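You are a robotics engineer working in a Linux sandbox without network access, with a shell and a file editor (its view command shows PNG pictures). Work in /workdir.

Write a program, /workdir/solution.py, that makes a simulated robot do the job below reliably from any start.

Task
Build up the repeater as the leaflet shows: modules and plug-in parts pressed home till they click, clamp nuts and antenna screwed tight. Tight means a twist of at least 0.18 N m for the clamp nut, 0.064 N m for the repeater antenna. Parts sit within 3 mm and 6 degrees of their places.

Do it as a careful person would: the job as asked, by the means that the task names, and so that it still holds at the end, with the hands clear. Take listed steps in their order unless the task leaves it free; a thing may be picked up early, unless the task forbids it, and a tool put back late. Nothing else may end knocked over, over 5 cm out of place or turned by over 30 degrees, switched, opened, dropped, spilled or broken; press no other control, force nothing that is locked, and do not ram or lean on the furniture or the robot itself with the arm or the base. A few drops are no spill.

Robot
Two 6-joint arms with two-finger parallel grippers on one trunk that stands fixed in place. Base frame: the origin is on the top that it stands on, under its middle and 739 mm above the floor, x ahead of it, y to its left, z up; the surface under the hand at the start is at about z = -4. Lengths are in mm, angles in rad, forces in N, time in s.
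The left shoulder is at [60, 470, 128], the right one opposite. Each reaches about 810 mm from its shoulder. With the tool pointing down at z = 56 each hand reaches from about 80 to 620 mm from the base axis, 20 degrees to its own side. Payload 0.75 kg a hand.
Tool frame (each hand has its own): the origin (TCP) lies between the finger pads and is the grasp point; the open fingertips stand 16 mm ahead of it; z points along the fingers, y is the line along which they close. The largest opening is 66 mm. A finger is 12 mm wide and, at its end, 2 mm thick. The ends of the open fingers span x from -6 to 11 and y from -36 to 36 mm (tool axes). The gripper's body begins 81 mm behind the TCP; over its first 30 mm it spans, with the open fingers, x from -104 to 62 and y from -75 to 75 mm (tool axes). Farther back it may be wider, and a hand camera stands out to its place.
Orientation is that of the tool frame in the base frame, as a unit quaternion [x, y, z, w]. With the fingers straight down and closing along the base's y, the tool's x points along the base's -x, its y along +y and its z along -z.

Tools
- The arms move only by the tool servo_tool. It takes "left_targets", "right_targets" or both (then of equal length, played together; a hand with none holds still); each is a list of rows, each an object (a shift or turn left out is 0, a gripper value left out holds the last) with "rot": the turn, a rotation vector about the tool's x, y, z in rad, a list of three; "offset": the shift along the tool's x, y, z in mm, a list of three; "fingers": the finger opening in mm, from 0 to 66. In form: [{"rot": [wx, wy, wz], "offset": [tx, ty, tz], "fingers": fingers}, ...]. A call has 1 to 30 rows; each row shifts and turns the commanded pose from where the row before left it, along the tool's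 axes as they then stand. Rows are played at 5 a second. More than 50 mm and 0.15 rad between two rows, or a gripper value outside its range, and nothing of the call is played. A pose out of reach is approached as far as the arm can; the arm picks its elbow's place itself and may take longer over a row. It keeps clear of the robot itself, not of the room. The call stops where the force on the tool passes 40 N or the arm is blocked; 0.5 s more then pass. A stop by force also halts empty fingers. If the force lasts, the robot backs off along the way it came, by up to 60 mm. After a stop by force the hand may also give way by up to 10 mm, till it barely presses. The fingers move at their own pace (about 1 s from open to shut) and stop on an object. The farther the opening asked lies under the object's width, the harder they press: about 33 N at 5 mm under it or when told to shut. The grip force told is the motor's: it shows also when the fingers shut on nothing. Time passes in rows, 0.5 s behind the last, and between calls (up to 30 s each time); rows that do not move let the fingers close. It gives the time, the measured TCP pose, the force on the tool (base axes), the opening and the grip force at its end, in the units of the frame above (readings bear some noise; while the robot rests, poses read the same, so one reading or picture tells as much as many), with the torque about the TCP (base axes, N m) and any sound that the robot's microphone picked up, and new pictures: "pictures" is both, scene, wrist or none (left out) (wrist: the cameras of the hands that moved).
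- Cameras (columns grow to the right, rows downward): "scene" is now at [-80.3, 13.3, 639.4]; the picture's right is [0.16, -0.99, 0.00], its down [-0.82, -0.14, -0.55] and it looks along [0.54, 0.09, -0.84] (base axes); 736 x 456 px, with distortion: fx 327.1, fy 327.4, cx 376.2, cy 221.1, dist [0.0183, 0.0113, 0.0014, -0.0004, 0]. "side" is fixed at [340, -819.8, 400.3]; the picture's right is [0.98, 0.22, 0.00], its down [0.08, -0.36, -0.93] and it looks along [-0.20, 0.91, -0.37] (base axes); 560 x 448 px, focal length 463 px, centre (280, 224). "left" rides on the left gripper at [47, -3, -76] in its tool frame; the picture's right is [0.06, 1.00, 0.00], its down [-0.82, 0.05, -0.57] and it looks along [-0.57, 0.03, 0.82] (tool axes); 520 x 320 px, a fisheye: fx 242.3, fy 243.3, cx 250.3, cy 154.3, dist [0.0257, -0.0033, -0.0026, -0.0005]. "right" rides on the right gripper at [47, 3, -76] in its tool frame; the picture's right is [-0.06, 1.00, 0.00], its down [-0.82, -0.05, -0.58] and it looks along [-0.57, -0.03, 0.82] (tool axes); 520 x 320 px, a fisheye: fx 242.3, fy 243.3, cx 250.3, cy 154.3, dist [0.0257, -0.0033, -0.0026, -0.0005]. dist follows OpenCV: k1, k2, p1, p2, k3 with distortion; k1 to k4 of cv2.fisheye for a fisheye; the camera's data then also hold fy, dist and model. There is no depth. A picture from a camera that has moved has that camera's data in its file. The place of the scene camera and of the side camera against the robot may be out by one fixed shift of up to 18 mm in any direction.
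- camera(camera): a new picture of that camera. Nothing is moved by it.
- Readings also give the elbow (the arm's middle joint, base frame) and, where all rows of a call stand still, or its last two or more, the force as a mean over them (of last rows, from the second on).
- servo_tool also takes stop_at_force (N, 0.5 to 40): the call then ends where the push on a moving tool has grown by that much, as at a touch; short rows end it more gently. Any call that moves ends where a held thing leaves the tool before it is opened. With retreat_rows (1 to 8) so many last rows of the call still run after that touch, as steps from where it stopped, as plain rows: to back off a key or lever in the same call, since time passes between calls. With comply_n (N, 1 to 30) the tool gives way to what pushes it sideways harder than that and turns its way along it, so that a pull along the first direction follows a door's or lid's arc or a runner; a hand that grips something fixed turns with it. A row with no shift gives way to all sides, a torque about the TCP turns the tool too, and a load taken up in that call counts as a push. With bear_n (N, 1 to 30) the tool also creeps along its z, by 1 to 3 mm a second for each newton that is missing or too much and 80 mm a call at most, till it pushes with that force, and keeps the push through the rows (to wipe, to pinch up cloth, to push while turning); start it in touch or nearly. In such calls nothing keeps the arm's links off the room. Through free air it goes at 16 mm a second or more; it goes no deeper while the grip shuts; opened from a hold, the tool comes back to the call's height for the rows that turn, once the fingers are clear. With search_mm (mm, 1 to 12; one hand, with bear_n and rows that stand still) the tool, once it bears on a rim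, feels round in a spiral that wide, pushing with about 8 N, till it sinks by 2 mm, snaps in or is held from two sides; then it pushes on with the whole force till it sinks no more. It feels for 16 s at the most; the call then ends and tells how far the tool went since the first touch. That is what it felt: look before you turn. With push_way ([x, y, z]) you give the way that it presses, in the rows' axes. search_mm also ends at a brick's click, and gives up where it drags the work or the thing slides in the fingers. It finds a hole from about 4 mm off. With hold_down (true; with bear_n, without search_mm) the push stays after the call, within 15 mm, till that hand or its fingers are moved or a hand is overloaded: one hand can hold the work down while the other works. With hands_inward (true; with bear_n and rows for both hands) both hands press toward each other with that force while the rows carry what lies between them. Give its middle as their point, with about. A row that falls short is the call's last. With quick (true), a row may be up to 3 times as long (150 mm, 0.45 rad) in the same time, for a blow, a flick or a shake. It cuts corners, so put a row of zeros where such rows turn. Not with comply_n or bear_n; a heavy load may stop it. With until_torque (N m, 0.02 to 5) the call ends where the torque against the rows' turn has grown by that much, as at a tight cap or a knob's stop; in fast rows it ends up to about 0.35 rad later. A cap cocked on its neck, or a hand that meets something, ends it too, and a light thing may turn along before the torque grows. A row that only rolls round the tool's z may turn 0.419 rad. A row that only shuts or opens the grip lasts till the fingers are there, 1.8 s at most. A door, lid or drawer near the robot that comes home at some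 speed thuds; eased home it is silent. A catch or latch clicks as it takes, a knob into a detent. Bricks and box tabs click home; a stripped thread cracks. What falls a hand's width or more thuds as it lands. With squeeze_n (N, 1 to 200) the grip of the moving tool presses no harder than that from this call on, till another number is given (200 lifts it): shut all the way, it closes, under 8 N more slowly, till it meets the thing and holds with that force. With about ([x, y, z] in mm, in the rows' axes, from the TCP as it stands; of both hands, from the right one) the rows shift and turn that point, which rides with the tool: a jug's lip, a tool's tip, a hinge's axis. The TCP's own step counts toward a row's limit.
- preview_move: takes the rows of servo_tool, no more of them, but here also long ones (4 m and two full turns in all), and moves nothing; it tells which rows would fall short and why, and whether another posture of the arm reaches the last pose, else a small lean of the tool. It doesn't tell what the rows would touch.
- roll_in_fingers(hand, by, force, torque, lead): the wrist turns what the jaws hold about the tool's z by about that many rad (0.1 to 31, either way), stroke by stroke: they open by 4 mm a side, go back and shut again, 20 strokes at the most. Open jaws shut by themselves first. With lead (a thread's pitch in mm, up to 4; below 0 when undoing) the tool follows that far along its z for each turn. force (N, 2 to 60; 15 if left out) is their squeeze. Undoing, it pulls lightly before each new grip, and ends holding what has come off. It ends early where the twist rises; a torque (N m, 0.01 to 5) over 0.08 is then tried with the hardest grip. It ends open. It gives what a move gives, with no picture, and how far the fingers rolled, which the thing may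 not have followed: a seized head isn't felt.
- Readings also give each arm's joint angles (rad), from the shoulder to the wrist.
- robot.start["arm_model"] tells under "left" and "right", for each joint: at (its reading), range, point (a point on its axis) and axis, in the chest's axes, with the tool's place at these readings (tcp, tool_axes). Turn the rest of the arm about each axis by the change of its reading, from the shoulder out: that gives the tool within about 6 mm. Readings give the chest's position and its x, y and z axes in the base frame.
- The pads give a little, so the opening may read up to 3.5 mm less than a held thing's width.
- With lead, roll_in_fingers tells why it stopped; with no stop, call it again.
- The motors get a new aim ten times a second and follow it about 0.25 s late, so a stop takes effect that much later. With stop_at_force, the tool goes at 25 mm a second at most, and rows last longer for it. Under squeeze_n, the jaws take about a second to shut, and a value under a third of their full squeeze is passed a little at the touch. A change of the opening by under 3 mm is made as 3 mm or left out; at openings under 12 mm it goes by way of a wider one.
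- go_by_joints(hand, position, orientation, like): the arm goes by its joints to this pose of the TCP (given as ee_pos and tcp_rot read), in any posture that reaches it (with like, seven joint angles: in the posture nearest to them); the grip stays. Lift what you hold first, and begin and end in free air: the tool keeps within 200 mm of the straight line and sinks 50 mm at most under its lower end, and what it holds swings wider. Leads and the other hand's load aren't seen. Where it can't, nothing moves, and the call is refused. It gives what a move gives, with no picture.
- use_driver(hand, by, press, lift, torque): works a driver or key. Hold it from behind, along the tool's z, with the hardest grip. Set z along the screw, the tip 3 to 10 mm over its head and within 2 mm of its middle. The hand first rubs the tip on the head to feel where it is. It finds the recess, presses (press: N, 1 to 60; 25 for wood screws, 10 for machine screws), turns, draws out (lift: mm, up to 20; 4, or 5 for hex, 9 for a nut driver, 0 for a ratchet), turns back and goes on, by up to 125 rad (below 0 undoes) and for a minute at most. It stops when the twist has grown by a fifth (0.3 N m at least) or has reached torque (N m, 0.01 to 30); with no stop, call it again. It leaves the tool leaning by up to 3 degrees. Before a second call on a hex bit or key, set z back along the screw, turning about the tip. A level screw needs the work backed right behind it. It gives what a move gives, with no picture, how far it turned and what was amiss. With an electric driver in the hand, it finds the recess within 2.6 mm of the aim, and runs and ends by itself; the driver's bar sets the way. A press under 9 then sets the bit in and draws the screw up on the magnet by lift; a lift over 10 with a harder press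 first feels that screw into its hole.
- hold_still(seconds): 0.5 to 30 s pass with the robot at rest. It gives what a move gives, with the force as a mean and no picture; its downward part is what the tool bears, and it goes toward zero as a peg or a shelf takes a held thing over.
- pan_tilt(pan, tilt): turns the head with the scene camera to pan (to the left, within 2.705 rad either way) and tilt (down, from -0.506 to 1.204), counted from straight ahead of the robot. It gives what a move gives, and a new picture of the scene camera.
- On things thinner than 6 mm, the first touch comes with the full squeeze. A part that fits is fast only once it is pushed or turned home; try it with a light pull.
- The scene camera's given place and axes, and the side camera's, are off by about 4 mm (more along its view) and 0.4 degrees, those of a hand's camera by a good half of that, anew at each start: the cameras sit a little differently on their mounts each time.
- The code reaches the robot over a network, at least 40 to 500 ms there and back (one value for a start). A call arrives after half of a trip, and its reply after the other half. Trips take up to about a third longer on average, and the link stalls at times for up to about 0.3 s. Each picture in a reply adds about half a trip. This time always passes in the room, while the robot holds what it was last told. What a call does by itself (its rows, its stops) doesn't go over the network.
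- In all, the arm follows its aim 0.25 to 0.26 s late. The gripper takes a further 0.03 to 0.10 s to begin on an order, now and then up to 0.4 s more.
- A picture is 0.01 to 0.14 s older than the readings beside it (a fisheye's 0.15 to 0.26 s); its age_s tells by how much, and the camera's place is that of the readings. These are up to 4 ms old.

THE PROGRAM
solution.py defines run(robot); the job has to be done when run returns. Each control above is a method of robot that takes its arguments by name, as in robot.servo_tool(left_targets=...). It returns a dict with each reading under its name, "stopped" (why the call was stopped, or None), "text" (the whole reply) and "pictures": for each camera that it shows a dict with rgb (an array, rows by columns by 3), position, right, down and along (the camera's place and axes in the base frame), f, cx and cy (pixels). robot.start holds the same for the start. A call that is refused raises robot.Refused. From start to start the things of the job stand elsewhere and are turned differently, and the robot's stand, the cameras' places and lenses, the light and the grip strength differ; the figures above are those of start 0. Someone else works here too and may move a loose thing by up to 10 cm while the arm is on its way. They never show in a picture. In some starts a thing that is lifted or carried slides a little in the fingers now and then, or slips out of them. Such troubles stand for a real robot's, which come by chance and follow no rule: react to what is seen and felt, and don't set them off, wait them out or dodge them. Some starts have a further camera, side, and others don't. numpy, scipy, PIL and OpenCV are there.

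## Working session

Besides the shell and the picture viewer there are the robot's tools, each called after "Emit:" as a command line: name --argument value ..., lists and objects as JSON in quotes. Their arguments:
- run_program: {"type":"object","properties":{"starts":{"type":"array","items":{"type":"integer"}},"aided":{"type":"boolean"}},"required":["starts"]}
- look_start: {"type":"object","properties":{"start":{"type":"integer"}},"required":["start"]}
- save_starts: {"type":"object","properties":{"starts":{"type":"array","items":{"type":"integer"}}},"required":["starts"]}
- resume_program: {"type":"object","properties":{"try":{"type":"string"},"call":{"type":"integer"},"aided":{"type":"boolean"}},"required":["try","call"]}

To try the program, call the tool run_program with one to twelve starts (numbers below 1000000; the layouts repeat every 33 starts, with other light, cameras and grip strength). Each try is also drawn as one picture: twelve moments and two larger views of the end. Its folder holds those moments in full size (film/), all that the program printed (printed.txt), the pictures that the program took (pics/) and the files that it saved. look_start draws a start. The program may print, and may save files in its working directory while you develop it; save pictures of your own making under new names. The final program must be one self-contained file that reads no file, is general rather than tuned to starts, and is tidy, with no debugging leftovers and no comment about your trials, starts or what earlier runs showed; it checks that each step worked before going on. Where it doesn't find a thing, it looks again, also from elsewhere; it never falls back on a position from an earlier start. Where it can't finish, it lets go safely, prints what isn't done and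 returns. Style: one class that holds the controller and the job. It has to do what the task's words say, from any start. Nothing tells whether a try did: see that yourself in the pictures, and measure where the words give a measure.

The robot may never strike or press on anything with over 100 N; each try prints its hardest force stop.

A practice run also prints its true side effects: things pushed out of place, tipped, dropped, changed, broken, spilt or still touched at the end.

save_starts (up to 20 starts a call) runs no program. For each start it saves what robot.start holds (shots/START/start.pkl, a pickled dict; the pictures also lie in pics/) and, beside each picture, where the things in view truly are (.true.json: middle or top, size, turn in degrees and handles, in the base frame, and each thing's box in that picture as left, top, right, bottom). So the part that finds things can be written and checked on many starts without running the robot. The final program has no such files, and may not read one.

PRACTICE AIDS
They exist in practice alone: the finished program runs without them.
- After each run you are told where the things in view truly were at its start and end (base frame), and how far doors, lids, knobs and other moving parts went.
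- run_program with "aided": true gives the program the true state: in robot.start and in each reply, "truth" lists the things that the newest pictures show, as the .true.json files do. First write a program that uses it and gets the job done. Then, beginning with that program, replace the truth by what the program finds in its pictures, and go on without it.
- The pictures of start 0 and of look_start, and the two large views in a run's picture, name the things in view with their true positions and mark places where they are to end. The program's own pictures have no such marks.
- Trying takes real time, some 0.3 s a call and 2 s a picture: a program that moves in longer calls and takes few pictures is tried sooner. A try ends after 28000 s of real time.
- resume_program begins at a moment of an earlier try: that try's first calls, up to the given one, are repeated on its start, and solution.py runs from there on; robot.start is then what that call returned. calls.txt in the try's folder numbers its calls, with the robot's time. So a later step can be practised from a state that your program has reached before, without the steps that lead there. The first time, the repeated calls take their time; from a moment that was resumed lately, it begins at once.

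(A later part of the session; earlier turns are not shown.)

```bash
cd /workdir && cat src/p6_class.py src/p6b_search.py
```

```text
# ---------------------------------------------------------------- the job

# What the pictures calibrate: the joints' zeros, the cameras' mounts, the bench's and the chassis's place.
ZEROS = {"left": slice(0, 6), "right": slice(6, 12)}
MOUNTS = {"left": slice(12, 18), "right": slice(18, 24)}
BENCH_PLACE, CHASSIS_PLACE = slice(24, 28), slice(28, 31)
FIRST_DOUBT = np.r_[[0.012, 0.012, 0.012, 0.035, 0.035, 0.035] * 2, [2, 2, 2, 0.004, 0.004, 0.004] * 2,
                    12, 12, 6, 0.04, 7, 7, 0.03]
DRIFT = np.r_[[0.0003] * 12, [0.03, 0.03, 0.03, 0.0001, 0.0001, 0.0001] * 2, 0.02, 0.02, 0.02, 0, 0.15, 0.15, 0.001]
OPEN, PICK_GAPE, SEAT_GAPE = 66.0, 12.0, 3.0
REGRASP, ATTEMPTS = 4.0, 3
PLUGS = ("link", "fuse", "crystal", "knob", "key")
TORQUES, PITCH, STROKE = {"nut": 0.18, "antenna": 0.064}, 1.0, 5.3
# Points of the bench that each hand looks at in a survey, and its bearing in degrees.
OUTLOOKS = {"right": [(330, -150, 0), (150, 30, 180), (300, 160, 120), (420, 10, 90)],
            "left": [(60, -150, 0), (20, 80, 180), (-60, 0, -90), (-150, -140, -90), (-280, 80, -60), (-450, 0, 0)]}


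class RepeaterJob:
    """Drives the robot and builds the repeater."""

    def __init__(self, robot):
        self.robot, self.reading = robot, robot.start
        self.state, self.doubt = np.zeros(len(FIRST_DOUBT)), np.diag(FIRST_DOUBT ** 2)
        self.aims = dict.fromkeys(HANDS)
        self.senses = {hand: np.zeros(6) for hand in HANDS}
        self.push, self.clicked, self.jolted = 0.0, False, set()
        self.goals = {}
        self.mounts = {}
        self.parts = kit()
        self.held = self.grip = self.old_grip = self.grip_share = self.busy = None

    # ------------------------------------------------------------ where things are

    def read_pose(self, hand):
        return pose_of(self.reading[f"{hand}_ee_pos"], Rotation.from_quat(self.reading[f"{hand}_tcp_rot"]).as_matrix())

    def joints(self, hand):
        return joints_for(hand, self.read_pose(hand)) + self.state[ZEROS[hand]]

    def tool(self, hand):
        return tool_at(hand, self.joints(hand))

    def opening(self, hand):
        return self.reading[f"{hand}_grip_width"]

    def bench(self, state=None):
        x, y, z, yaw = (self.state if state is None else state)[BENCH_PLACE]
        return shift(x, y, z) @ turn("z", yaw)

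    def chassis(self, state=None):
        x, y, yaw = (self.state if state is None else state)[CHASSIS_PLACE]
        return self.bench(state) @ shift(x, y) @ turn("z", yaw)

    def bodies(self, without=None):
        """Everything that stands in the way, as (model, pose) pairs."""
        bench = self.bench()
        fixed = [(shape, bench) for shape in (TABLE, TRAY, ROOM, OTHER_KIT)]
        fixed += [(CHASSIS, self.chassis()), (LEAFLET, bench @ LEAFLET_AT), (STAND, np.eye(4))]
        return fixed + [(part.model, part.pose) for part in self.parts
                        if part.pose is not None and part is not without and part is not self.held]

    def hiders(self, without=None):
        """What may hide things from a camera, as (model, pose) pairs."""
        return [(CHASSIS, self.chassis()), (TRAY, self.bench()), (TABLE, shift(z=-3) @ self.bench())] + [
            (part.model, part.pose) for part in self.parts if part.pose is not None and part is not without]

    def room_at(self, hand, joints, width, bodies):
        """How much room the arm has at each of these joint angles; less than none beyond their range."""
        _, fore, tool = arm_frames(hand, joints)
        balls = [balls_at(tool, np.r_[HAND_BALLS, finger_balls(width)]), balls_at(fore, FOREARM_BALLS)]
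        if self.held:
            balls.append(balls_at(tool @ self.grip, self.held.balls))
        reachable = (joint_room(joints) > -0.13) & (abs(joints_for(hand, tool) - joints).max(-1) < 0.01)
        return np.where(reachable, clearance(np.concatenate(balls, -2), bodies), -99)

    # ------------------------------------------------------------ moving

    def play(self, hand, path, fingers=None, push=0.0, **options):
        """Moves along true joint angles, one row each, and ends pushing down with about this force."""
        if self.aims[hand] is None:
            self.take_aim(hand)
        rows = []
        for goal, self.push in zip(path, np.linspace(self.push, push, len(path) + 1)[1:]):
            self.senses[hand] = np.clip(self.senses[hand] + (goal - self.goals[hand]) / 0.0007, -1, 1)
            self.goals[hand] = goal
            for pose in between(self.aims[hand], self.aim_for(hand, goal), 49, 0.148):
                step = step_of(inverse(self.aims[hand]) @ pose)
                if norm(step[:3]) < 0.6 and norm(step[3:]) < 0.006:
                    rows.append({})
                else:
                    rows.append({"offset": step[:3].tolist(), "rot": step[3:].tolist()})
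                    self.aims[hand] = pose
        if fingers is not None:
            rows[0]["fingers"] = float(fingers)
        chunks = np.array_split(rows, (len(rows) + 29) // 30)
        for chunk in chunks:
            extra = options if chunk is chunks[-1] else {**options, "pictures": "none"}
            self.command("servo_tool", **{f"{hand}_targets": list(chunk)}, **extra)
            if self.reading["stopped"]:
                raise RuntimeError(self.reading["stopped"])

    def command(self, control, **arguments):
        """Calls a control and keeps its reply. After a stop the commanded poses are the measured ones."""
        self.reading = getattr(self.robot, control)(**arguments)
        self.clicked |= any("heard" in line and ("snap" in line or "click" in line)
                            for line in self.reading["text"].splitlines())
        if self.reading["stopped"]:
            self.push, self.jolted = 0.0, set(HANDS)
            for hand in HANDS:
                self.aims[hand], self.goals[hand] = self.read_pose(hand), self.joints(hand)

    def aim_for(self, hand, goal):
        """The pose to command so that the joints, with their sag and friction, come to the goal."""
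        sag = sag_of(hand, goal, self.push)
        trail = (FRICTION + FRICTION_SHARE * abs(sag)) * self.senses[hand]
        return tool_at(hand, goal - self.state[ZEROS[hand]] - sag + trail)

    def take_aim(self, hand):
        """Sets the commanded pose, from which rows count, to a known one."""
        self.goals[hand], self.senses[hand] = self.joints(hand), np.zeros(6)
        aim = self.aims[hand] = self.aim_for(hand, self.goals[hand])
        self.jolted.discard(hand)
        self.command("go_by_joints", hand=hand, position=aim[:3, 3].tolist(), like=list(self.reading[f"{hand}_joint angles"]),
                     orientation=Rotation.from_matrix(aim[:3, :3]).as_quat().tolist())

    def trim(self, hand):
        """Learns from where a move through free air ended; gives by how much it missed."""
        miss = difference(self.tool(hand), tool_at(hand, self.goals[hand]))
        gain = np.clip(norm(miss * [1, 1, 1, 150, 150, 150]) / 7, 0.3, 0.9)
        self.aims[hand] = nudged(self.aims[hand], gain * miss)
        return norm(miss[:3])

    def route(self, hand, goal):
        """The shortest free path of joint angles to the goal, by way of some postures around the straight one."""
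        if joint_room(goal) < -0.1:
            raise RuntimeError("out of reach")
        ends, bodies, width = np.array([self.joints(hand), goal]), self.bodies(), self.opening(hand)
        tools, rooms = tool_at(hand, ends), self.room_at(hand, ends, width, bodies)

        def free(start, end):
            dense = np.linspace(start, end, 2 * len(joint_path(start, end)) + 1)
            away = norm(tool_at(hand, dense)[:, None, :3, 3] - tools[:, :3, 3])
            return (self.room_at(hand, dense, width, bodies) >= np.minimum((rooms - 1.5 + 0.15 * away).min(1), 15)).all()

        scatter = np.random.default_rng(0).random((3, 150, 6))
        near = ends[0] + scatter[0] * (goal - ends[0]) + scatter[1] - 0.5 + scatter[2, :, :1] * (0, -0.7, 0, 0, 0, 0)
        near = np.vstack([joints_for(hand, shift(z=z) @ tools) for z in (40, 90, 160)] + [PARKED, near])
        near = np.clip(near, JOINTS_LOW, JOINTS_HIGH)
        stops = np.r_[ends, near[self.room_at(hand, near, width, bodies) > 8]]
        lengths, tested = rows_for(stops[:, None] - stops) + 3, set()
        for _ in range(400):
            before, way = csgraph.dijkstra(lengths, indices=1, return_predecessors=True)[1], [0]
            if before[0] < 0:
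                break
            while way[-1] != 1:
                way.append(before[way[-1]])
            legs = list(zip(way, way[1:]))
            blocked = [(a, b) for a, b in legs if (a, b) not in tested and not free(stops[a], stops[b])]
            if not blocked:
                return np.vstack([[*joint_path(stops[a], stops[b]), stops[b]] for a, b in legs])
            tested.update(legs)
            for a, b in blocked:
                lengths[a, b] = lengths[b, a] = 0
        raise RuntimeError("no free way for the arm")

    def travel(self, hand, goal, **options):
        """Takes a hand to these joint angles, after the other one has made room."""
        if self.busy != hand:
            self.park()
        self.busy = hand
        if hand in self.jolted:
            self.take_aim(hand)
        self.play(hand, [*self.route(hand, goal), goal], **options)
        self.trim(hand)

    def glide(self, hand, pose, stride=12, rests=0, **options):
        """Moves the tool straight to a pose, by the stride in each row."""
        path = joints_for(hand, between(tool_at(hand, self.goals[hand]), pose, stride))
        if joint_room(path).min() < -0.1:
            raise RuntimeError("out of reach")
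        self.play(hand, [*path] + [path[-1]] * rests, **options)

    def relax(self, hand, push=0.0, goal=None):
        """Lets the arm rest without strain where it is, or at joint angles nearby."""
        self.goals[hand], self.senses[hand] = self.joints(hand) if goal is None else goal, np.zeros(6)
        self.play(hand, [self.goals[hand]] * 2, push=push)

    def fingers(self, hand, width, **options):
        self.command("servo_tool", **{f"{hand}_targets": [{"fingers": float(width)}, {}]}, **options)

    # ------------------------------------------------------------ seeing

    def camera_of(self, view, state, jitter=np.zeros(6)):
        """The true pose of a view's camera by a calibration."""
        if view.hand is None:
            return nudged(view.given, jitter)
        tool = tool_at(view.hand, view.joints + state[ZEROS[view.hand]] + jitter)
        return tool @ nudged(self.mounts[view.hand], state[MOUNTS[view.hand]])

    def last_view(self, camera):
        """The view of the last reply, with the robot's own parts marked as not clear."""
        view = make_view(self.reading["pictures"][camera])
        view.hand, view.given = camera if camera in HANDS else None, view.pose
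        if view.hand:
            view.joints = joints_for(camera, self.read_pose(camera))
            view.pose = self.camera_of(view, self.state)
            if self.held:
                self.held.pose = self.tool(camera) @ self.grip
            corners = place(inverse(view.pose) @ self.tool(camera), finger_corners(self.opening(camera), FINGER[:, 0]))
            cover(view, np.concatenate([corners[:, 1:], corners[:, :-1]], 2).reshape(-1, 8, 3), 3)
        return view

    def register(self, view, tries=3):
        """Finds the view's true pose by the chassis and the tray, and learns from it."""
        size = len(self.state)
        self.doubt = self.doubt + np.diag(DRIFT ** 2)
        root = np.diag(np.r_[np.zeros(size), [0.0008] * 6 if view.hand else [7, 7, 7, 0.007, 0.007, 0.007]])
        root[:size, :size] = np.linalg.cholesky(self.doubt)
        hiders = self.hiders()
        modules = [(part, self.hiders(part)) for part in self.parts if part.seated and part.kind == "module"]

        def sights_at(x):
            state = self.state + x[:size]
            camera, chassis = self.camera_of(view, state, x[size:]), self.chassis(state)
            return [sight_of(view, CHASSIS, chassis, camera, hiders[1:]),
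                    sight_of(view, TRAY, self.bench(state), camera, hiders[:1] + hiders[2:]),
                    *(sight_of(view, part.model, chassis @ part.seat, camera, others) for part, others in modules)]

        result = fit(sights_at, root, tries)
        good = result.share > 0.55 and result.found.sum() > 40
        if good:
            self.state, self.doubt = self.state + result.x[:size], result.cov[:size, :size]
            view.pose = self.camera_of(view, self.state, result.x[size:])
            for part in self.parts:
                part.pose = self.chassis() @ part.seat if part.seated else part.pose
        return good

    def find_mounts(self):
        """Finds where each hand's camera sits by the fingers in its first picture."""
        for hand in HANDS:
            view = make_view(self.reading["pictures"][hand])
            mount = self.mounts[hand] = inverse(self.read_pose(hand)) @ view.pose
            fingers, own = fingers_model(self.opening(hand)), MOUNTS[hand]
            result = fit(lambda x: [sight_of(view, fingers, np.eye(4), nudged(mount, x))], FIRST_DOUBT[own])
            if result.share > 0.6:
                self.state[own], self.doubt[own, own] = result.x, result.cov

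    def find_bench(self, view):
        """Finds the dark chassis beside the light tray."""
        x, y = np.meshgrid(np.arange(-160, 441, 4), np.arange(-120, 121, 4))
        pattern = np.float32((abs(x - TRAY_AT[0]) < 120) & (abs(y - TRAY_AT[1]) < 105)) - ((abs(x) < 135) & (abs(y) < 75))
        xs, ys, best = np.arange(-700, 900, 4), np.arange(0, 760, 4), 0
        for yaw in np.arange(-120, -59, 3) * DEG:
            frame = shift(z=20) @ turn("z", yaw)
            plan = likeness(plan_of(view, frame, xs, ys)[0], "light")
            _, score, _, (i, j) = cv2.minMaxLoc(cv2.matchTemplate(plan, pattern, cv2.TM_CCOEFF_NORMED))
            if score > best:
                best, self.state[BENCH_PLACE] = score, (*place(frame, at(xs[i] + 160, ys[j] + 120, -25)), yaw)
        return best > 0.4 and self.register(view, 6)

    def park(self):
        """Takes the arms out of the way."""
        for hand in HANDS:
            if hand not in self.goals:
                start = self.joints(hand)
                raised = start - (0, 0.2, 0, 0, 0, 0)
                self.play(hand, np.r_[joint_path(start, raised), joint_path(raised, PARKED)], fingers=OPEN)
        if self.busy:
            self.travel(self.busy, PARKED, fingers=OPEN)
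            self.busy = None

    def look_at(self, hands, point, distance, side=EZ, bearing=None, without=None):
        """Takes a picture of a point, from as near to the given side as an arm can; None if none can."""
        yaw, pitch, roll, farther = (a.ravel() for a in np.meshgrid(
            np.arange(0, 360, 20) * DEG, np.arange(-72, 49, 12) * DEG, (-0.4, 0, 0.4), (0, 40, 90)))
        gaze, reach = at(-np.sin(20 * DEG), 0, np.cos(20 * DEG)), distance + farther
        poses = shift(*point) @ turn("z", yaw) @ turn("y", np.pi - pitch) @ turn("x", roll)
        sides = -poses[:, :3, :3] @ gaze
        poses = poses @ shift(*-(HAND_CAMERA + np.outer(reach, gaze)).T)
        cost = 8 * norm(sides - unit(side)) + abs(roll) + 0.04 * farther + (0 if bearing is None else abs(wrap(yaw - bearing)))
        options, bodies = [], self.bodies()
        for hand in hands:
            joints = joints_for(hand, poses)
            costs = (cost + 0.3 * abs(joints - self.joints(hand)).sum(1) + 0.01 * norm(point - SHOULDERS[hand]))
            order = [k for k in np.argsort(costs) if joint_room(joints[k]) > 0]
            for batch in np.array_split(order, len(order) // 60 + 1) if order else ():
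                rays = point + sides[batch, None] * np.linspace(15, reach[batch], 20).T[..., None]
                good = batch[(self.room_at(hand, joints[batch], OPEN, bodies) > 18)
                             & (clearance(np.concatenate([rays, 0 * rays[..., :1]], -1), self.bodies(without)) > 2)]
                if len(good):
                    options.append((costs[good[0]], hand, joints[good[0]]))
                    break
        if not options:
            return None
        _, hand, joints = min(options)
        self.travel(hand, joints, fingers=OPEN, pictures="wrist")
        view = self.last_view(hand)
        self.register(view)
        return view

    # ------------------------------------------------------------ finding the parts

    def supports(self):
        return [(TABLE, self.bench()), *self.hiders()[:2],
                *((part.model, part.pose) for part in self.parts if part.seated and part.kind == "module")]

    def feet(self, part, point):
        """Points near this one at each height at which the part may rest there."""
        around = point + 0.4 * np.median(part.size) * np.array([0 * EX, EX, -EX, EY, -EY])
        levels = np.unique(on_top(around, self.supports())[:, 2])
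        return [at(*point[:2], z) for z in (levels[-1] + (0, BAR_REST) if part.kind == "bar" else levels)]

    def survey(self):
        """Looks the whole bench over with the head's camera and the hands'."""
        self.park()
        self.command("pan_tilt", pan=0.1, tilt=1.1)
        scene = self.last_view("scene")
        if self.state[BENCH_PLACE].any():
            self.register(scene)
        elif not self.find_bench(scene):
            raise RuntimeError("the chassis and the tray are not seen")
        views = [self.look_at([hand], place(self.bench(), at(x, y, 10)), 300, bearing=bearing * DEG)
                 for hand, outlooks in OUTLOOKS.items() for x, y, bearing in outlooks]
        for view in filter(None, views):
            view.pose = self.camera_of(view, self.state)
        return [scene, *filter(None, views)]

    def search(self, parts, views, ruled_out=()):
        """Gives each of these parts the pose that the views bear out best, or none."""
        for part in parts:
            part.pose = None
        x, y = np.meshgrid(np.arange(-600, 720, GRID), np.arange(-420, 360, GRID))
        ground = on_top(place(self.bench(), np.dstack([x, y, 0 * x])), self.supports())
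        parts = sorted(parts, key=lambda part: (part.size.max() < 100, part.holder is None, PAINTS[part.paint] is None,
                                                -part.size.max()))
        for height, group in itertools.groupby(parts, lambda part: 22 if part.size.max() > 100 else 8):
            drapes = [drape(view, ground + height * EZ, self.bodies()[1:]) for view in views]
            for part in group:
                cells, best = list(blobs(paint_map(drapes, ground, part.paint), part, 16)), 0.4
                if part.holder is not None:
                    cells.insert(0, np.unravel_index(np.hypot(x - part.holder[0], y - part.holder[1]).argmin(), x.shape))
                cells = [(i, j) for i, j in cells if all(norm(ground[i, j, :2] - point[:2]) > 22 for point in ruled_out)
                         and clearance(np.r_[ground[i, j] + height * EZ, 0][None], self.hiders()[3:]) > 2]
                for (rank, (i, j)), choice in itertools.product(enumerate(cells), range(min(len(views), 2))):
                    if best > 0.84 - 0.005 * rank:
                        break
                    view = views[np.argsort([-weights[i - 2:i + 3, j - 2:j + 3].sum() for _, weights in drapes])[choice]]
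                    result = recognise([view], part, self.feet(part, ground[i, j]), 1.3 * height, self.hiders(part))
                    if result.belief - 0.005 * rank > best:
                        best, part.pose = result.belief - 0.005 * rank + 0.04, result.pose
                for view in views:
                    view.slopes.clear()

    def inspect(self, part, views):
        """Looks closely at a part where it is thought to be, and finds how it lies."""
        point, side, looks = place(part.pose, part.middle), EZ, []
        for _ in range(5):
            view = self.look_at(HANDS, point, 125 + part.size.max() / 2, side, without=part)
            if view is None:
                break
            views.append(view)
            result = recognise([view], part, self.feet(part, point), 14, self.hiders(part), [part.pose])
            if result.share < 0.5:
                break
            part.pose = result.pose
            if result.sure or self.in_seat(part):
                self.check_neighbours(part, view)
                return True
            point = place(part.pose, part.middle)
            corners = np.array(list(itertools.product((-1, 1), (-1.3, 1.3), (-1, 1)))) @ part.pose[:3, :3].T
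            toward = unit(SHOULDERS[view.hand] - point) - sum(looks)
            side = max(corners[corners[:, 2] > 0], key=lambda corner: corner[:2] @ toward[:2])
            looks.append(1.3 * unit(side))
        return False

    def check_neighbours(self, part, view):
        """Brings the poses of the other loose parts in a close view up to date."""
        for other in self.parts:
            if other is part or other.seated or other.pose is None or norm((other.pose - view.pose)[:3, 3]) > 260:
                continue
            last, result = other.pose, refit([view], other, other.pose, RESTING * 1.5, self.hiders(other))
            if result.sought[0] > 20 and result.share > 0.55:
                other.pose = result.pose
            elif result.sought[0] > 20 and result.share < 0.3:
                self.search([other], [view])
                if other.pose is None or norm((other.pose - last)[:3, 3]) > 130:
                    other.pose = last

    def locate(self, part):
        """Finds a part: where it was last, else nearby, else anywhere on the bench."""
        views, ruled_out, last = [], [], part.pose

        def found(tries):
            for _ in range(tries * any(views)):
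                self.search([part], list(filter(None, views)), ruled_out)
                if part.pose is None or self.inspect(part, views):
                    return part.pose is not None
                ruled_out.append(place(part.pose, part.middle))
            return False

        if last is not None:
            if self.inspect(part, views):
                return
            point = on_top(place(last, part.middle[None]), self.supports())[0]
            views += [self.look_at(HANDS, point, 260, bearing=bearing) for bearing in (-1.6, 1.6)]
            if found(1):
                return
        views[:] = self.survey()
        self.search([other for other in self.parts if not other.seated], views)
        if not found(4):
            part.pose = None
            raise RuntimeError("it is not seen")
```

```bash
cd /workdir && cat src/p7_plan.py src/p8_handle.py src/p9_job.py
```

```text
    # ------------------------------------------------------------ planning

    def grasp_costs(self, part, poses, usable, gape):
        """By pose, hand and grasp: how awkward it is to hold the part there; infinite where it can't be."""
        grasps, bodies = part.grasps, self.bodies(part)
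        costs = np.full((len(poses), len(HANDS), len(usable)), np.inf)
        pairs = np.argwhere(usable & (poses[:, 2, :3] @ grasps.poses[:, :3, 2].T < -0.3))
        for batch in np.array_split(pairs, len(pairs) // 1500 + 1):
            for side, hand in enumerate(HANDS):
                tools = poses[batch[:, 0]] @ grasps.poses[batch[:, 1]]
                joints = joints_for(hand, np.array([tools, tools @ shift(z=-STANDOFF), shift(z=part.lift) @ tools]))
                slack = np.where(abs(joints - joints[0]).max((0, 2)) < 0.7, joint_room(joints).min(0), -1)
                some = np.flatnonzero(slack > 0)
                _, fore, tool = arm_frames(hand, joints[:2, some])
                room = clearance(np.concatenate([balls_at(tool, HAND_BALLS), balls_at(fore, FOREARM_BALLS)], 2), bodies).min(0)
                some, room = some[room > 3], room[room > 3]
                widths, gaps = grasps.widths[batch[some, 1]], np.zeros(len(some))
                for width in np.unique(widths):
                    balls = np.vstack([finger_balls(min(width + gape, OPEN))] + [
                        finger_balls(min(width + gape, OPEN))[::3] - (0, 0, back, 0) for back in (20, STANDOFF)])
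                    gaps[widths == width] = clearance(balls_at(tools[some[widths == width]], balls), bodies, 4.0)
                cost = (0.06 * np.maximum(15 - room, 0) + 0.25 * (4 - gaps) + 4 * np.maximum(0.25 - slack[some], 0)
                        + 1.0 * (1 + tools[some, 2, 2]))
                costs[batch[some, 0], side, batch[some, 1]] = np.where(gaps > 0.3, cost, np.inf)
        return costs

    def stops_for(self, part):
        """Poses on the table, at places well apart, in which the part can be set down."""
        x, y = np.meshgrid(np.arange(-360, 481, 20), np.arange(-260, 141, 20))
        feet = place(self.bench(), np.c_[x.ravel(), y.ravel(), 0 * x.ravel()])
        balls = np.c_[feet + 5 * EZ, np.full(len(feet), norm(part.size[[0, 2]]) / 2)]
        room = clearance(balls[:, None], self.bodies(part)[1:], 70.0)
        reach = np.array([abs(norm(feet - shoulder) - 440) for shoulder in SHOULDERS.values()])
        merit = np.where(room > 18, room - 0.2 * reach.min(0) - 0.05 * reach.max(0), -np.inf)
        spots = []
        while len(spots) < 14 and np.isfinite(merit.max()):
            spots.append(feet[merit.argmax()])
            merit[norm(feet - spots[-1]) < 75] = -np.inf
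        stops = np.array([shift(*spot) @ turn("z", yaw * DEG) @ rest
                          for spot in spots for yaw in range(0, 360, 30) for rest in part.rests]).reshape(-1, 4, 4)
        return stops[clearance(balls_at(stops, part.balls), self.bodies(part)[1:]) > 15]

    def plan(self, part):
        """The first move of the easiest way to the part's seat: a hand, a grasp and where to set it down, if at all."""
        grasps = part.grasps
        starts, seats = part.pose @ part.twins, self.chassis() @ part.seat @ part.twins
        first = self.grasp_costs(part, starts, np.ones(len(grasps.costs), bool), PICK_GAPE)
        last = self.grasp_costs(part, shift(z=part.proud) @ seats, grasps.final, SEAT_GAPE)
        take, seat = first.min(0) + grasps.costs, last.min(0) + grasps.views
        onward, stops = seat, None
        for breadth in (30, 150):
            if (take + onward).min() < 5 + REGRASP * (breadth > 30) * 2:
                break
            usable = np.zeros(len(grasps.costs), bool)
            for costs in (*take, *(seat + grasps.costs)):
                ranked = np.argsort(costs)[:np.isfinite(costs).sum()]
                usable[ranked[:breadth // 2]] = usable[ranked[::len(ranked) // breadth + 1]] = True
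            usable[grasps.costs == 0] |= breadth > 30
            stops = self.stops_for(part)
            middle = self.grasp_costs(part, stops, usable, PICK_GAPE)
            for _ in range(3):
                via = middle + (middle + grasps.costs + onward).min((1, 2), keepdims=True) + REGRASP
                onward = np.minimum(seat, via.min(0, initial=np.inf))
        total = take + onward
        if not np.isfinite(total.min()):
            raise RuntimeError("no grasp leads to its place")
        side, grasp = np.unravel_index(total.argmin(), total.shape)
        part.pose = starts[first[:, side, grasp].argmin()]
        direct = onward[side, grasp] == seat[side, grasp]
        return Record(hand=HANDS[side], index=grasp, grasp=grasps.poses[grasp], width=grasps.widths[grasp], cost=total.min(),
                      twin=part.twins[last[:, side, grasp].argmin() * direct],
                      stop=None if direct else stops[via[:, side, grasp].argmin()])

    # ------------------------------------------------------------ handling

    def check_grip(self, hand):
        """Finds in the last picture how the held part sits in the fingers."""
        part, tool = self.held, self.tool(hand)
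        view = make_view(self.reading["pictures"][hand])
        view.pose, view.leniency = tool @ nudged(self.mounts[hand], self.state[MOUNTS[hand]]), 0.5
        result, slid = find_grip(view, part, tool, self.old_grip, self.grip_share)
        if result.share < 0.4 or self.opening(hand) < 3:
            raise RuntimeError("it is not seen in the fingers")
        part.pose, self.grip, self.grip_share = result.pose, inverse(tool) @ result.pose, result.share
        if slid:
            self.old_grip = self.grip

    def pick(self, part, move):
        hand = move.hand
        self.travel(hand, joints_for(hand, part.pose @ move.grasp @ shift(z=-STANDOFF)), fingers=OPEN, pictures="wrist")
        view = self.last_view(hand)
        result = refit([view], part, part.pose, RESTING * 1.5, self.hiders(part))
        if result.share < 0.5:
            raise RuntimeError("it is not where it was")
        part.pose = result.pose
        goal = part.pose @ move.grasp
        self.glide(hand, goal @ shift(z=-STANDOFF + 8), 3, fingers=min(move.width + PICK_GAPE, OPEN))
        self.trim(hand)
        self.glide(hand, goal, 6)
        self.fingers(hand, 0)
        if abs(self.opening(hand) - move.width + 1) > 4:
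            raise RuntimeError("the fingers did not close on it")
        self.held, self.grip, self.grip_share = part, inverse(self.tool(hand)) @ part.pose, 0.72
        self.grip[1, 3] -= place(self.grip, move.grasp[:3, 3])[1]
        self.grip = self.old_grip = self.grip @ inverse(move.twin)
        self.glide(hand, shift(z=part.lift) @ goal, 8, 2, pictures="wrist")
        self.check_grip(hand)

    def let_go(self, hand, gape):
        """Opens the fingers by the gape and draws them back."""
        self.relax(hand, 1.0)
        part, self.held = self.held, None
        part.pose = self.tool(hand) @ self.grip
        self.fingers(hand, min(self.opening(hand) + gape + 1, OPEN))

    def put(self, part, hand, pose):
        self.travel(hand, joints_for(hand, shift(z=25) @ pose @ inverse(self.grip)), pictures="wrist")
        self.check_grip(hand)
        goal = pose @ inverse(self.grip)
        self.glide(hand, shift(z=7) @ goal, 6)
        self.trim(hand)
        self.glide(hand, shift(z=-1.5) @ goal, 3)
        self.let_go(hand, PICK_GAPE)
        part.pose = pose
        self.glide(hand, goal @ shift(z=-STANDOFF), 8)

    def find_seat(self, part, hand):
        """The held part's seat, as the last picture shows it from where the hand is reckoned to be."""
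        view = self.last_view(hand)
        self.register(view)
        seat = self.camera_of(view, self.state) @ inverse(view.pose) @ self.chassis() @ part.seat
        self.check_grip(hand)
        hosts = [host for host in self.parts[:4] if host.seated and part.kind in PLUGS
                 and abs(host.seat[0, 3] - part.seat[0, 3]) < 30]
        if hosts:
            spread = [0.8, 0.8, 0.4, 0.003, 0.003, 0.006]
            found = [refit([view], host, seat @ inverse(part.seat) @ host.seat, spread, self.hiders(host)).pose
                     @ inverse(host.seat) @ part.seat for host in hosts]
            seat = nudged(seat, np.mean([difference(pose, seat) for pose in found], 0))
        return seat

    def miss(self, hand, seat):
        """Where the held part is, from its seat."""
        return step_of(inverse(seat) @ self.tool(hand) @ self.grip)

    def hover(self, part, hand):
        """Brings the held part over its seat, and gives that."""
        seat = self.chassis() @ part.seat
        self.travel(hand, joints_for(hand, shift(z=part.lift) @ seat @ inverse(self.grip)), pictures="wrist")
        seat = self.find_seat(part, hand)
        self.glide(hand, shift(z=part.depth + 9) @ seat @ inverse(self.grip), 8, 2, pictures="wrist")
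        self.trim(hand)
        return self.find_seat(part, hand)

    def insert(self, part, hand):
        """Lowers the held part into its seat. Where it lands on the rim, the next likeliest place is tried."""
        seat, rim, dip = self.hover(part, hand), part.depth, 2 if part.kind in TORQUES else 6
        offsets = np.stack(np.mgrid[-7:7.1:0.25, -7:7.1:0.25], -1)
        chances = (3 + norm(offsets) ** 2 / 2 + 1.2 * (offsets @ self.grip[1, :2]) ** 2) ** -2
        for _ in range(14):
            aim = offsets.reshape(-1, 2)[ndimage.gaussian_filter(chances, 3).argmax()]
            self.glide(hand, seat @ shift(*aim, rim + 3.5) @ inverse(self.grip), 2)
            self.glide(hand, seat @ shift(*aim, rim - dip + 3) @ inverse(self.grip), 1.2)
            self.glide(hand, seat @ shift(*aim, rim - dip) @ inverse(self.grip), 1, 2,
                       push=7 if part.kind in PLUGS else 1, pictures="wrist")
            seat = self.find_seat(part, hand)
            miss = self.miss(hand, seat)
            height = miss[2] + abs(miss[[4, 3]]) @ part.size[:2] / 2
            if self.clicked or (norm(miss[:2]) < 1.5 if part.kind in TORQUES else height < rim - 3.3 and norm(miss[:2]) < 5):
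                break
            rim = np.clip(height, rim, part.depth + 4)
            chances *= 1 - 0.85 * np.exp(-(norm(offsets - miss[:2]) / 1.1) ** 4)
            chances *= 1 - 0.3 * np.exp(-norm(offsets - aim) ** 2)
            self.relax(hand)
            self.glide(hand, shift(z=8) @ self.tool(hand), 3)
        else:
            raise RuntimeError("it does not go in")
        if part.kind not in PLUGS:
            self.glide(hand, seat @ shift(*miss[:2], part.proud) @ inverse(self.grip), 1.5, 2,
                       push=6 if part.kind == "module" else 2)
        self.let_go(hand, SEAT_GAPE + 1)
        self.check_seat(part, hand)

    def check_seat(self, part, hand):
        """Draws the open hand back, and looks whether the part stands in its seat."""
        self.glide(hand, self.tool(hand) @ shift(z=-STANDOFF), 6, 2, pictures="wrist")
        view = self.last_view(hand)
        view.leniency = 0.5
        self.register(view)
        result = refit([view], part, part.pose, np.array([1.5, 1.5, 3, 0.03, 0.03, 0.02]), self.hiders(part))
        part.pose = result.pose
        if not self.clicked and not (result.share > 0.45 and self.in_seat(part)):
            raise RuntimeError("it does not stand in its seat")

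    def in_seat(self, part):
        """Whether the part stands in its seat, if not yet home."""
        miss = step_of(inverse(self.chassis() @ part.seat) @ min(part.pose @ part.twins, key=lambda pose: norm(
            pose[:3, 0] - self.chassis()[:3, 0])))
        return norm(miss[:2]) < 4.5 and -5 < miss[2] + abs(miss[[4, 3]]) @ part.size[:2] / 2 < max(part.depth - 6, 8) and norm(miss[3:]) < 0.2

    def press(self, part):
        """Presses a part with the shut fingertips, harder and harder, till it clicks."""
        hand, pose = self.plan_press(part)
        self.travel(hand, joints_for(hand, shift(z=30) @ pose), fingers=0)
        self.glide(hand, shift(z=part.proud + 1) @ pose, 3)
        for push in range(5, 48, 6):
            height = (self.tool(hand) - pose)[2, 3]
            if self.clicked or height < -5 or norm(self.reading[f"{hand}_contact_force"]) > 32:
                break
            self.glide(hand, shift(z=max(height - 2, 0)) @ pose, 2, 3, push=push)
        self.glide(hand, shift(z=30) @ pose, 8)
        if not self.clicked:
            raise RuntimeError("it does not click")

    def roll(self, hand, angle, **options):
        """Turns the tool about its own axis."""
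        count = int(abs(angle) / 0.41) + 1
        self.aims[hand], self.goals[hand] = self.aims[hand] @ turn("z", angle), self.goals[hand] + (0, 0, 0, 0, 0, angle)
        self.command("servo_tool", **{f"{hand}_targets": [{"rot": [0, 0, angle / count]}] * count}, **options)

    def stroke(self, part, hand, pose, angle, **options):
        """Grips a part at a tool pose, turns it and goes back open; gives whether its twist ended the turn."""
        self.relax(hand, goal=joints_for(hand, pose))
        self.fingers(hand, 0)
        if abs(self.opening(hand) - part.grasps.widths[0]) > 3:
            raise RuntimeError("the fingers did not close on it")
        self.roll(hand, angle, **options)
        stop = self.reading["stopped"]
        self.fingers(hand, part.size[0] + PICK_GAPE)
        if stop and "torque" not in stop:
            raise RuntimeError(stop)
        if stop:
            self.take_aim(hand)
        self.roll(hand, joints_for(hand, pose)[5] - self.goals[hand][5])
        return bool(stop)

    def screw(self, part):
        """Runs a part down its thread and tightens it."""
        hold = shift(z=max(part.top - 24, 3.5) + FINGER_TIP[2]) @ turn("y", np.pi)
        seat, torque = self.chassis() @ part.seat, TORQUES[part.kind]
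        hand = max(HANDS, key=lambda hand: joints_for(hand, seat @ hold)[2])
        seat = seat @ turn("z", joints_for(hand, seat @ hold)[5] + STROKE / 2)
        part.pose = seat @ shift(z=np.clip((part.pose - seat)[2, 3], 0, part.proud))
        self.travel(hand, joints_for(hand, part.pose @ hold @ shift(z=-STANDOFF)), fingers=part.size[0] + PICK_GAPE)
        self.glide(hand, part.pose @ hold, 6)
        for _ in range(14):
            grasp = part.pose @ hold @ shift(-part.size[0] / 10)
            if (self.stroke(part, hand, part.pose @ hold, STROKE, until_torque=0.6 * torque)
                    and any(self.stroke(part, hand, grasp, 1.0, until_torque=1.05 * torque) for _ in range(4))):
                break
            part.pose[2, 3] = max(part.pose[2, 3] - PITCH * STROKE / (2 * np.pi), seat[2, 3])
        else:
            raise RuntimeError("it does not get tight")
        self.margin(part, hand, grasp)
        # A stop turns the hand back a little, so the last strokes go on till the pads slip.
        for _ in range(3):
            self.stroke(part, hand, grasp, 0.6)
        self.check_seat(part, hand)
        if (part.pose - seat)[2, 3] > 3:
            raise RuntimeError("it is tight before it is down")

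    def plan_press(self, part):
        """A hand and a tool pose that put the shut fingertips on the middle of the seated part's top."""
        yaw, lean = (a.ravel() * DEG for a in np.meshgrid(range(0, 360, 15), range(-36, 37, 6)))
        top = self.chassis() @ part.seat @ shift(z=min(part.top, 60))
        poses = top @ shift(z=4.85 * abs(np.sin(lean))) @ turn("z", yaw) @ turn("y", np.pi + lean) @ shift(*-FINGER_TIP)
        bodies = self.bodies(part) + [(part.model, shift(z=-3) @ self.chassis() @ part.seat)]
        costs = []
        for hand in HANDS:
            joints = joints_for(hand, np.array([poses, shift(z=30) @ poses]))
            slack, room = joint_room(joints).min(0), self.room_at(hand, joints[0], 0, bodies)
            cost = (3 * abs(lean) + 6 * np.maximum(0.3 - slack, 0) + np.maximum(2.5 - room, 0) + 0.6 * (hand != self.busy)
                    + 0.1 * abs(joints[0] - self.joints(hand)).sum(1))
            costs.append(np.where((slack > 0) & (room > 0), cost, np.inf))
        if not np.isfinite(np.min(costs)):
            raise RuntimeError("no hand can press it")
        side, best = np.unravel_index(np.argmin(costs), (len(HANDS), len(poses)))
        return HANDS[side], poses[best]

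    # ------------------------------------------------------------ the whole job

    def back_off(self):
        """After a mishap: frees the busy hand, and sets down what it holds."""
        hand, part = self.busy, self.held
        if hand is None:
            return
        self.relax(hand)
        if part and self.opening(hand) < 3:
            part.pose, self.held = self.tool(hand) @ self.grip, None
            part.pose[:3, 3] += on_top(place(part.pose, part.middle[None]), self.supports())[0] + 10 * EZ - place(part.pose, part.middle)
        if not self.held:
            if self.room_at(hand, self.joints(hand), self.opening(hand), self.bodies()) < 10:
                self.fingers(hand, min(self.opening(hand) + 5, OPEN))
                self.glide(hand, self.tool(hand) @ shift(z=-STANDOFF), 6)
            return
        if self.room_at(hand, self.joints(hand), self.opening(hand), self.bodies()) < 10:
            self.glide(hand, shift(z=part.lift - 10) @ self.tool(hand), 6)
        stops = self.stops_for(part)
        joints = joints_for(hand, np.array([stops, shift(z=40) @ stops]) @ inverse(self.grip))
        self.held = None
        merit = (np.minimum(self.room_at(hand, joints[0], self.opening(hand), self.bodies(part)), 3)
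                 + 20 * np.minimum(joint_room(joints).min(0), 0.25) - 0.01 * rows_for(joints[0] - self.joints(hand)))
        self.held = part
        self.put(part, hand, stops[merit.argmax()])

    def fit_part(self, part):
        """One attempt to take a part from wherever it is to its seat and to make it fast."""
        self.locate(part)
        if not self.in_seat(part):
            for _ in range(5):
                move = self.plan(part)
                self.pick(part, move)
                if move.stop is None:
                    break
                self.put(part, move.hand, move.stop)
            else:
                raise RuntimeError("no grasp leads to its place")
            self.insert(part, move.hand)
        if part.kind in TORQUES:
            self.screw(part)
        elif part.kind != "bar" and not self.clicked:
            self.press(part)

    def install(self, part):
        """Fits a part, trying again after mishaps; gives the last trouble if it is not done."""
        self.clicked, trouble = False, None
        for _ in range(ATTEMPTS):
            try:
                if trouble:
                    self.back_off()
                if not self.clicked:
                    self.fit_part(part)
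                part.pose, part.seated = self.chassis() @ part.seat, True
                return None
            except (RuntimeError, self.robot.Refused) as error:
                trouble = str(error)
                self.mishap(part, trouble)
        return trouble

    def mishap(self, part, trouble):
        print(f"{part.name}: {trouble}")
```

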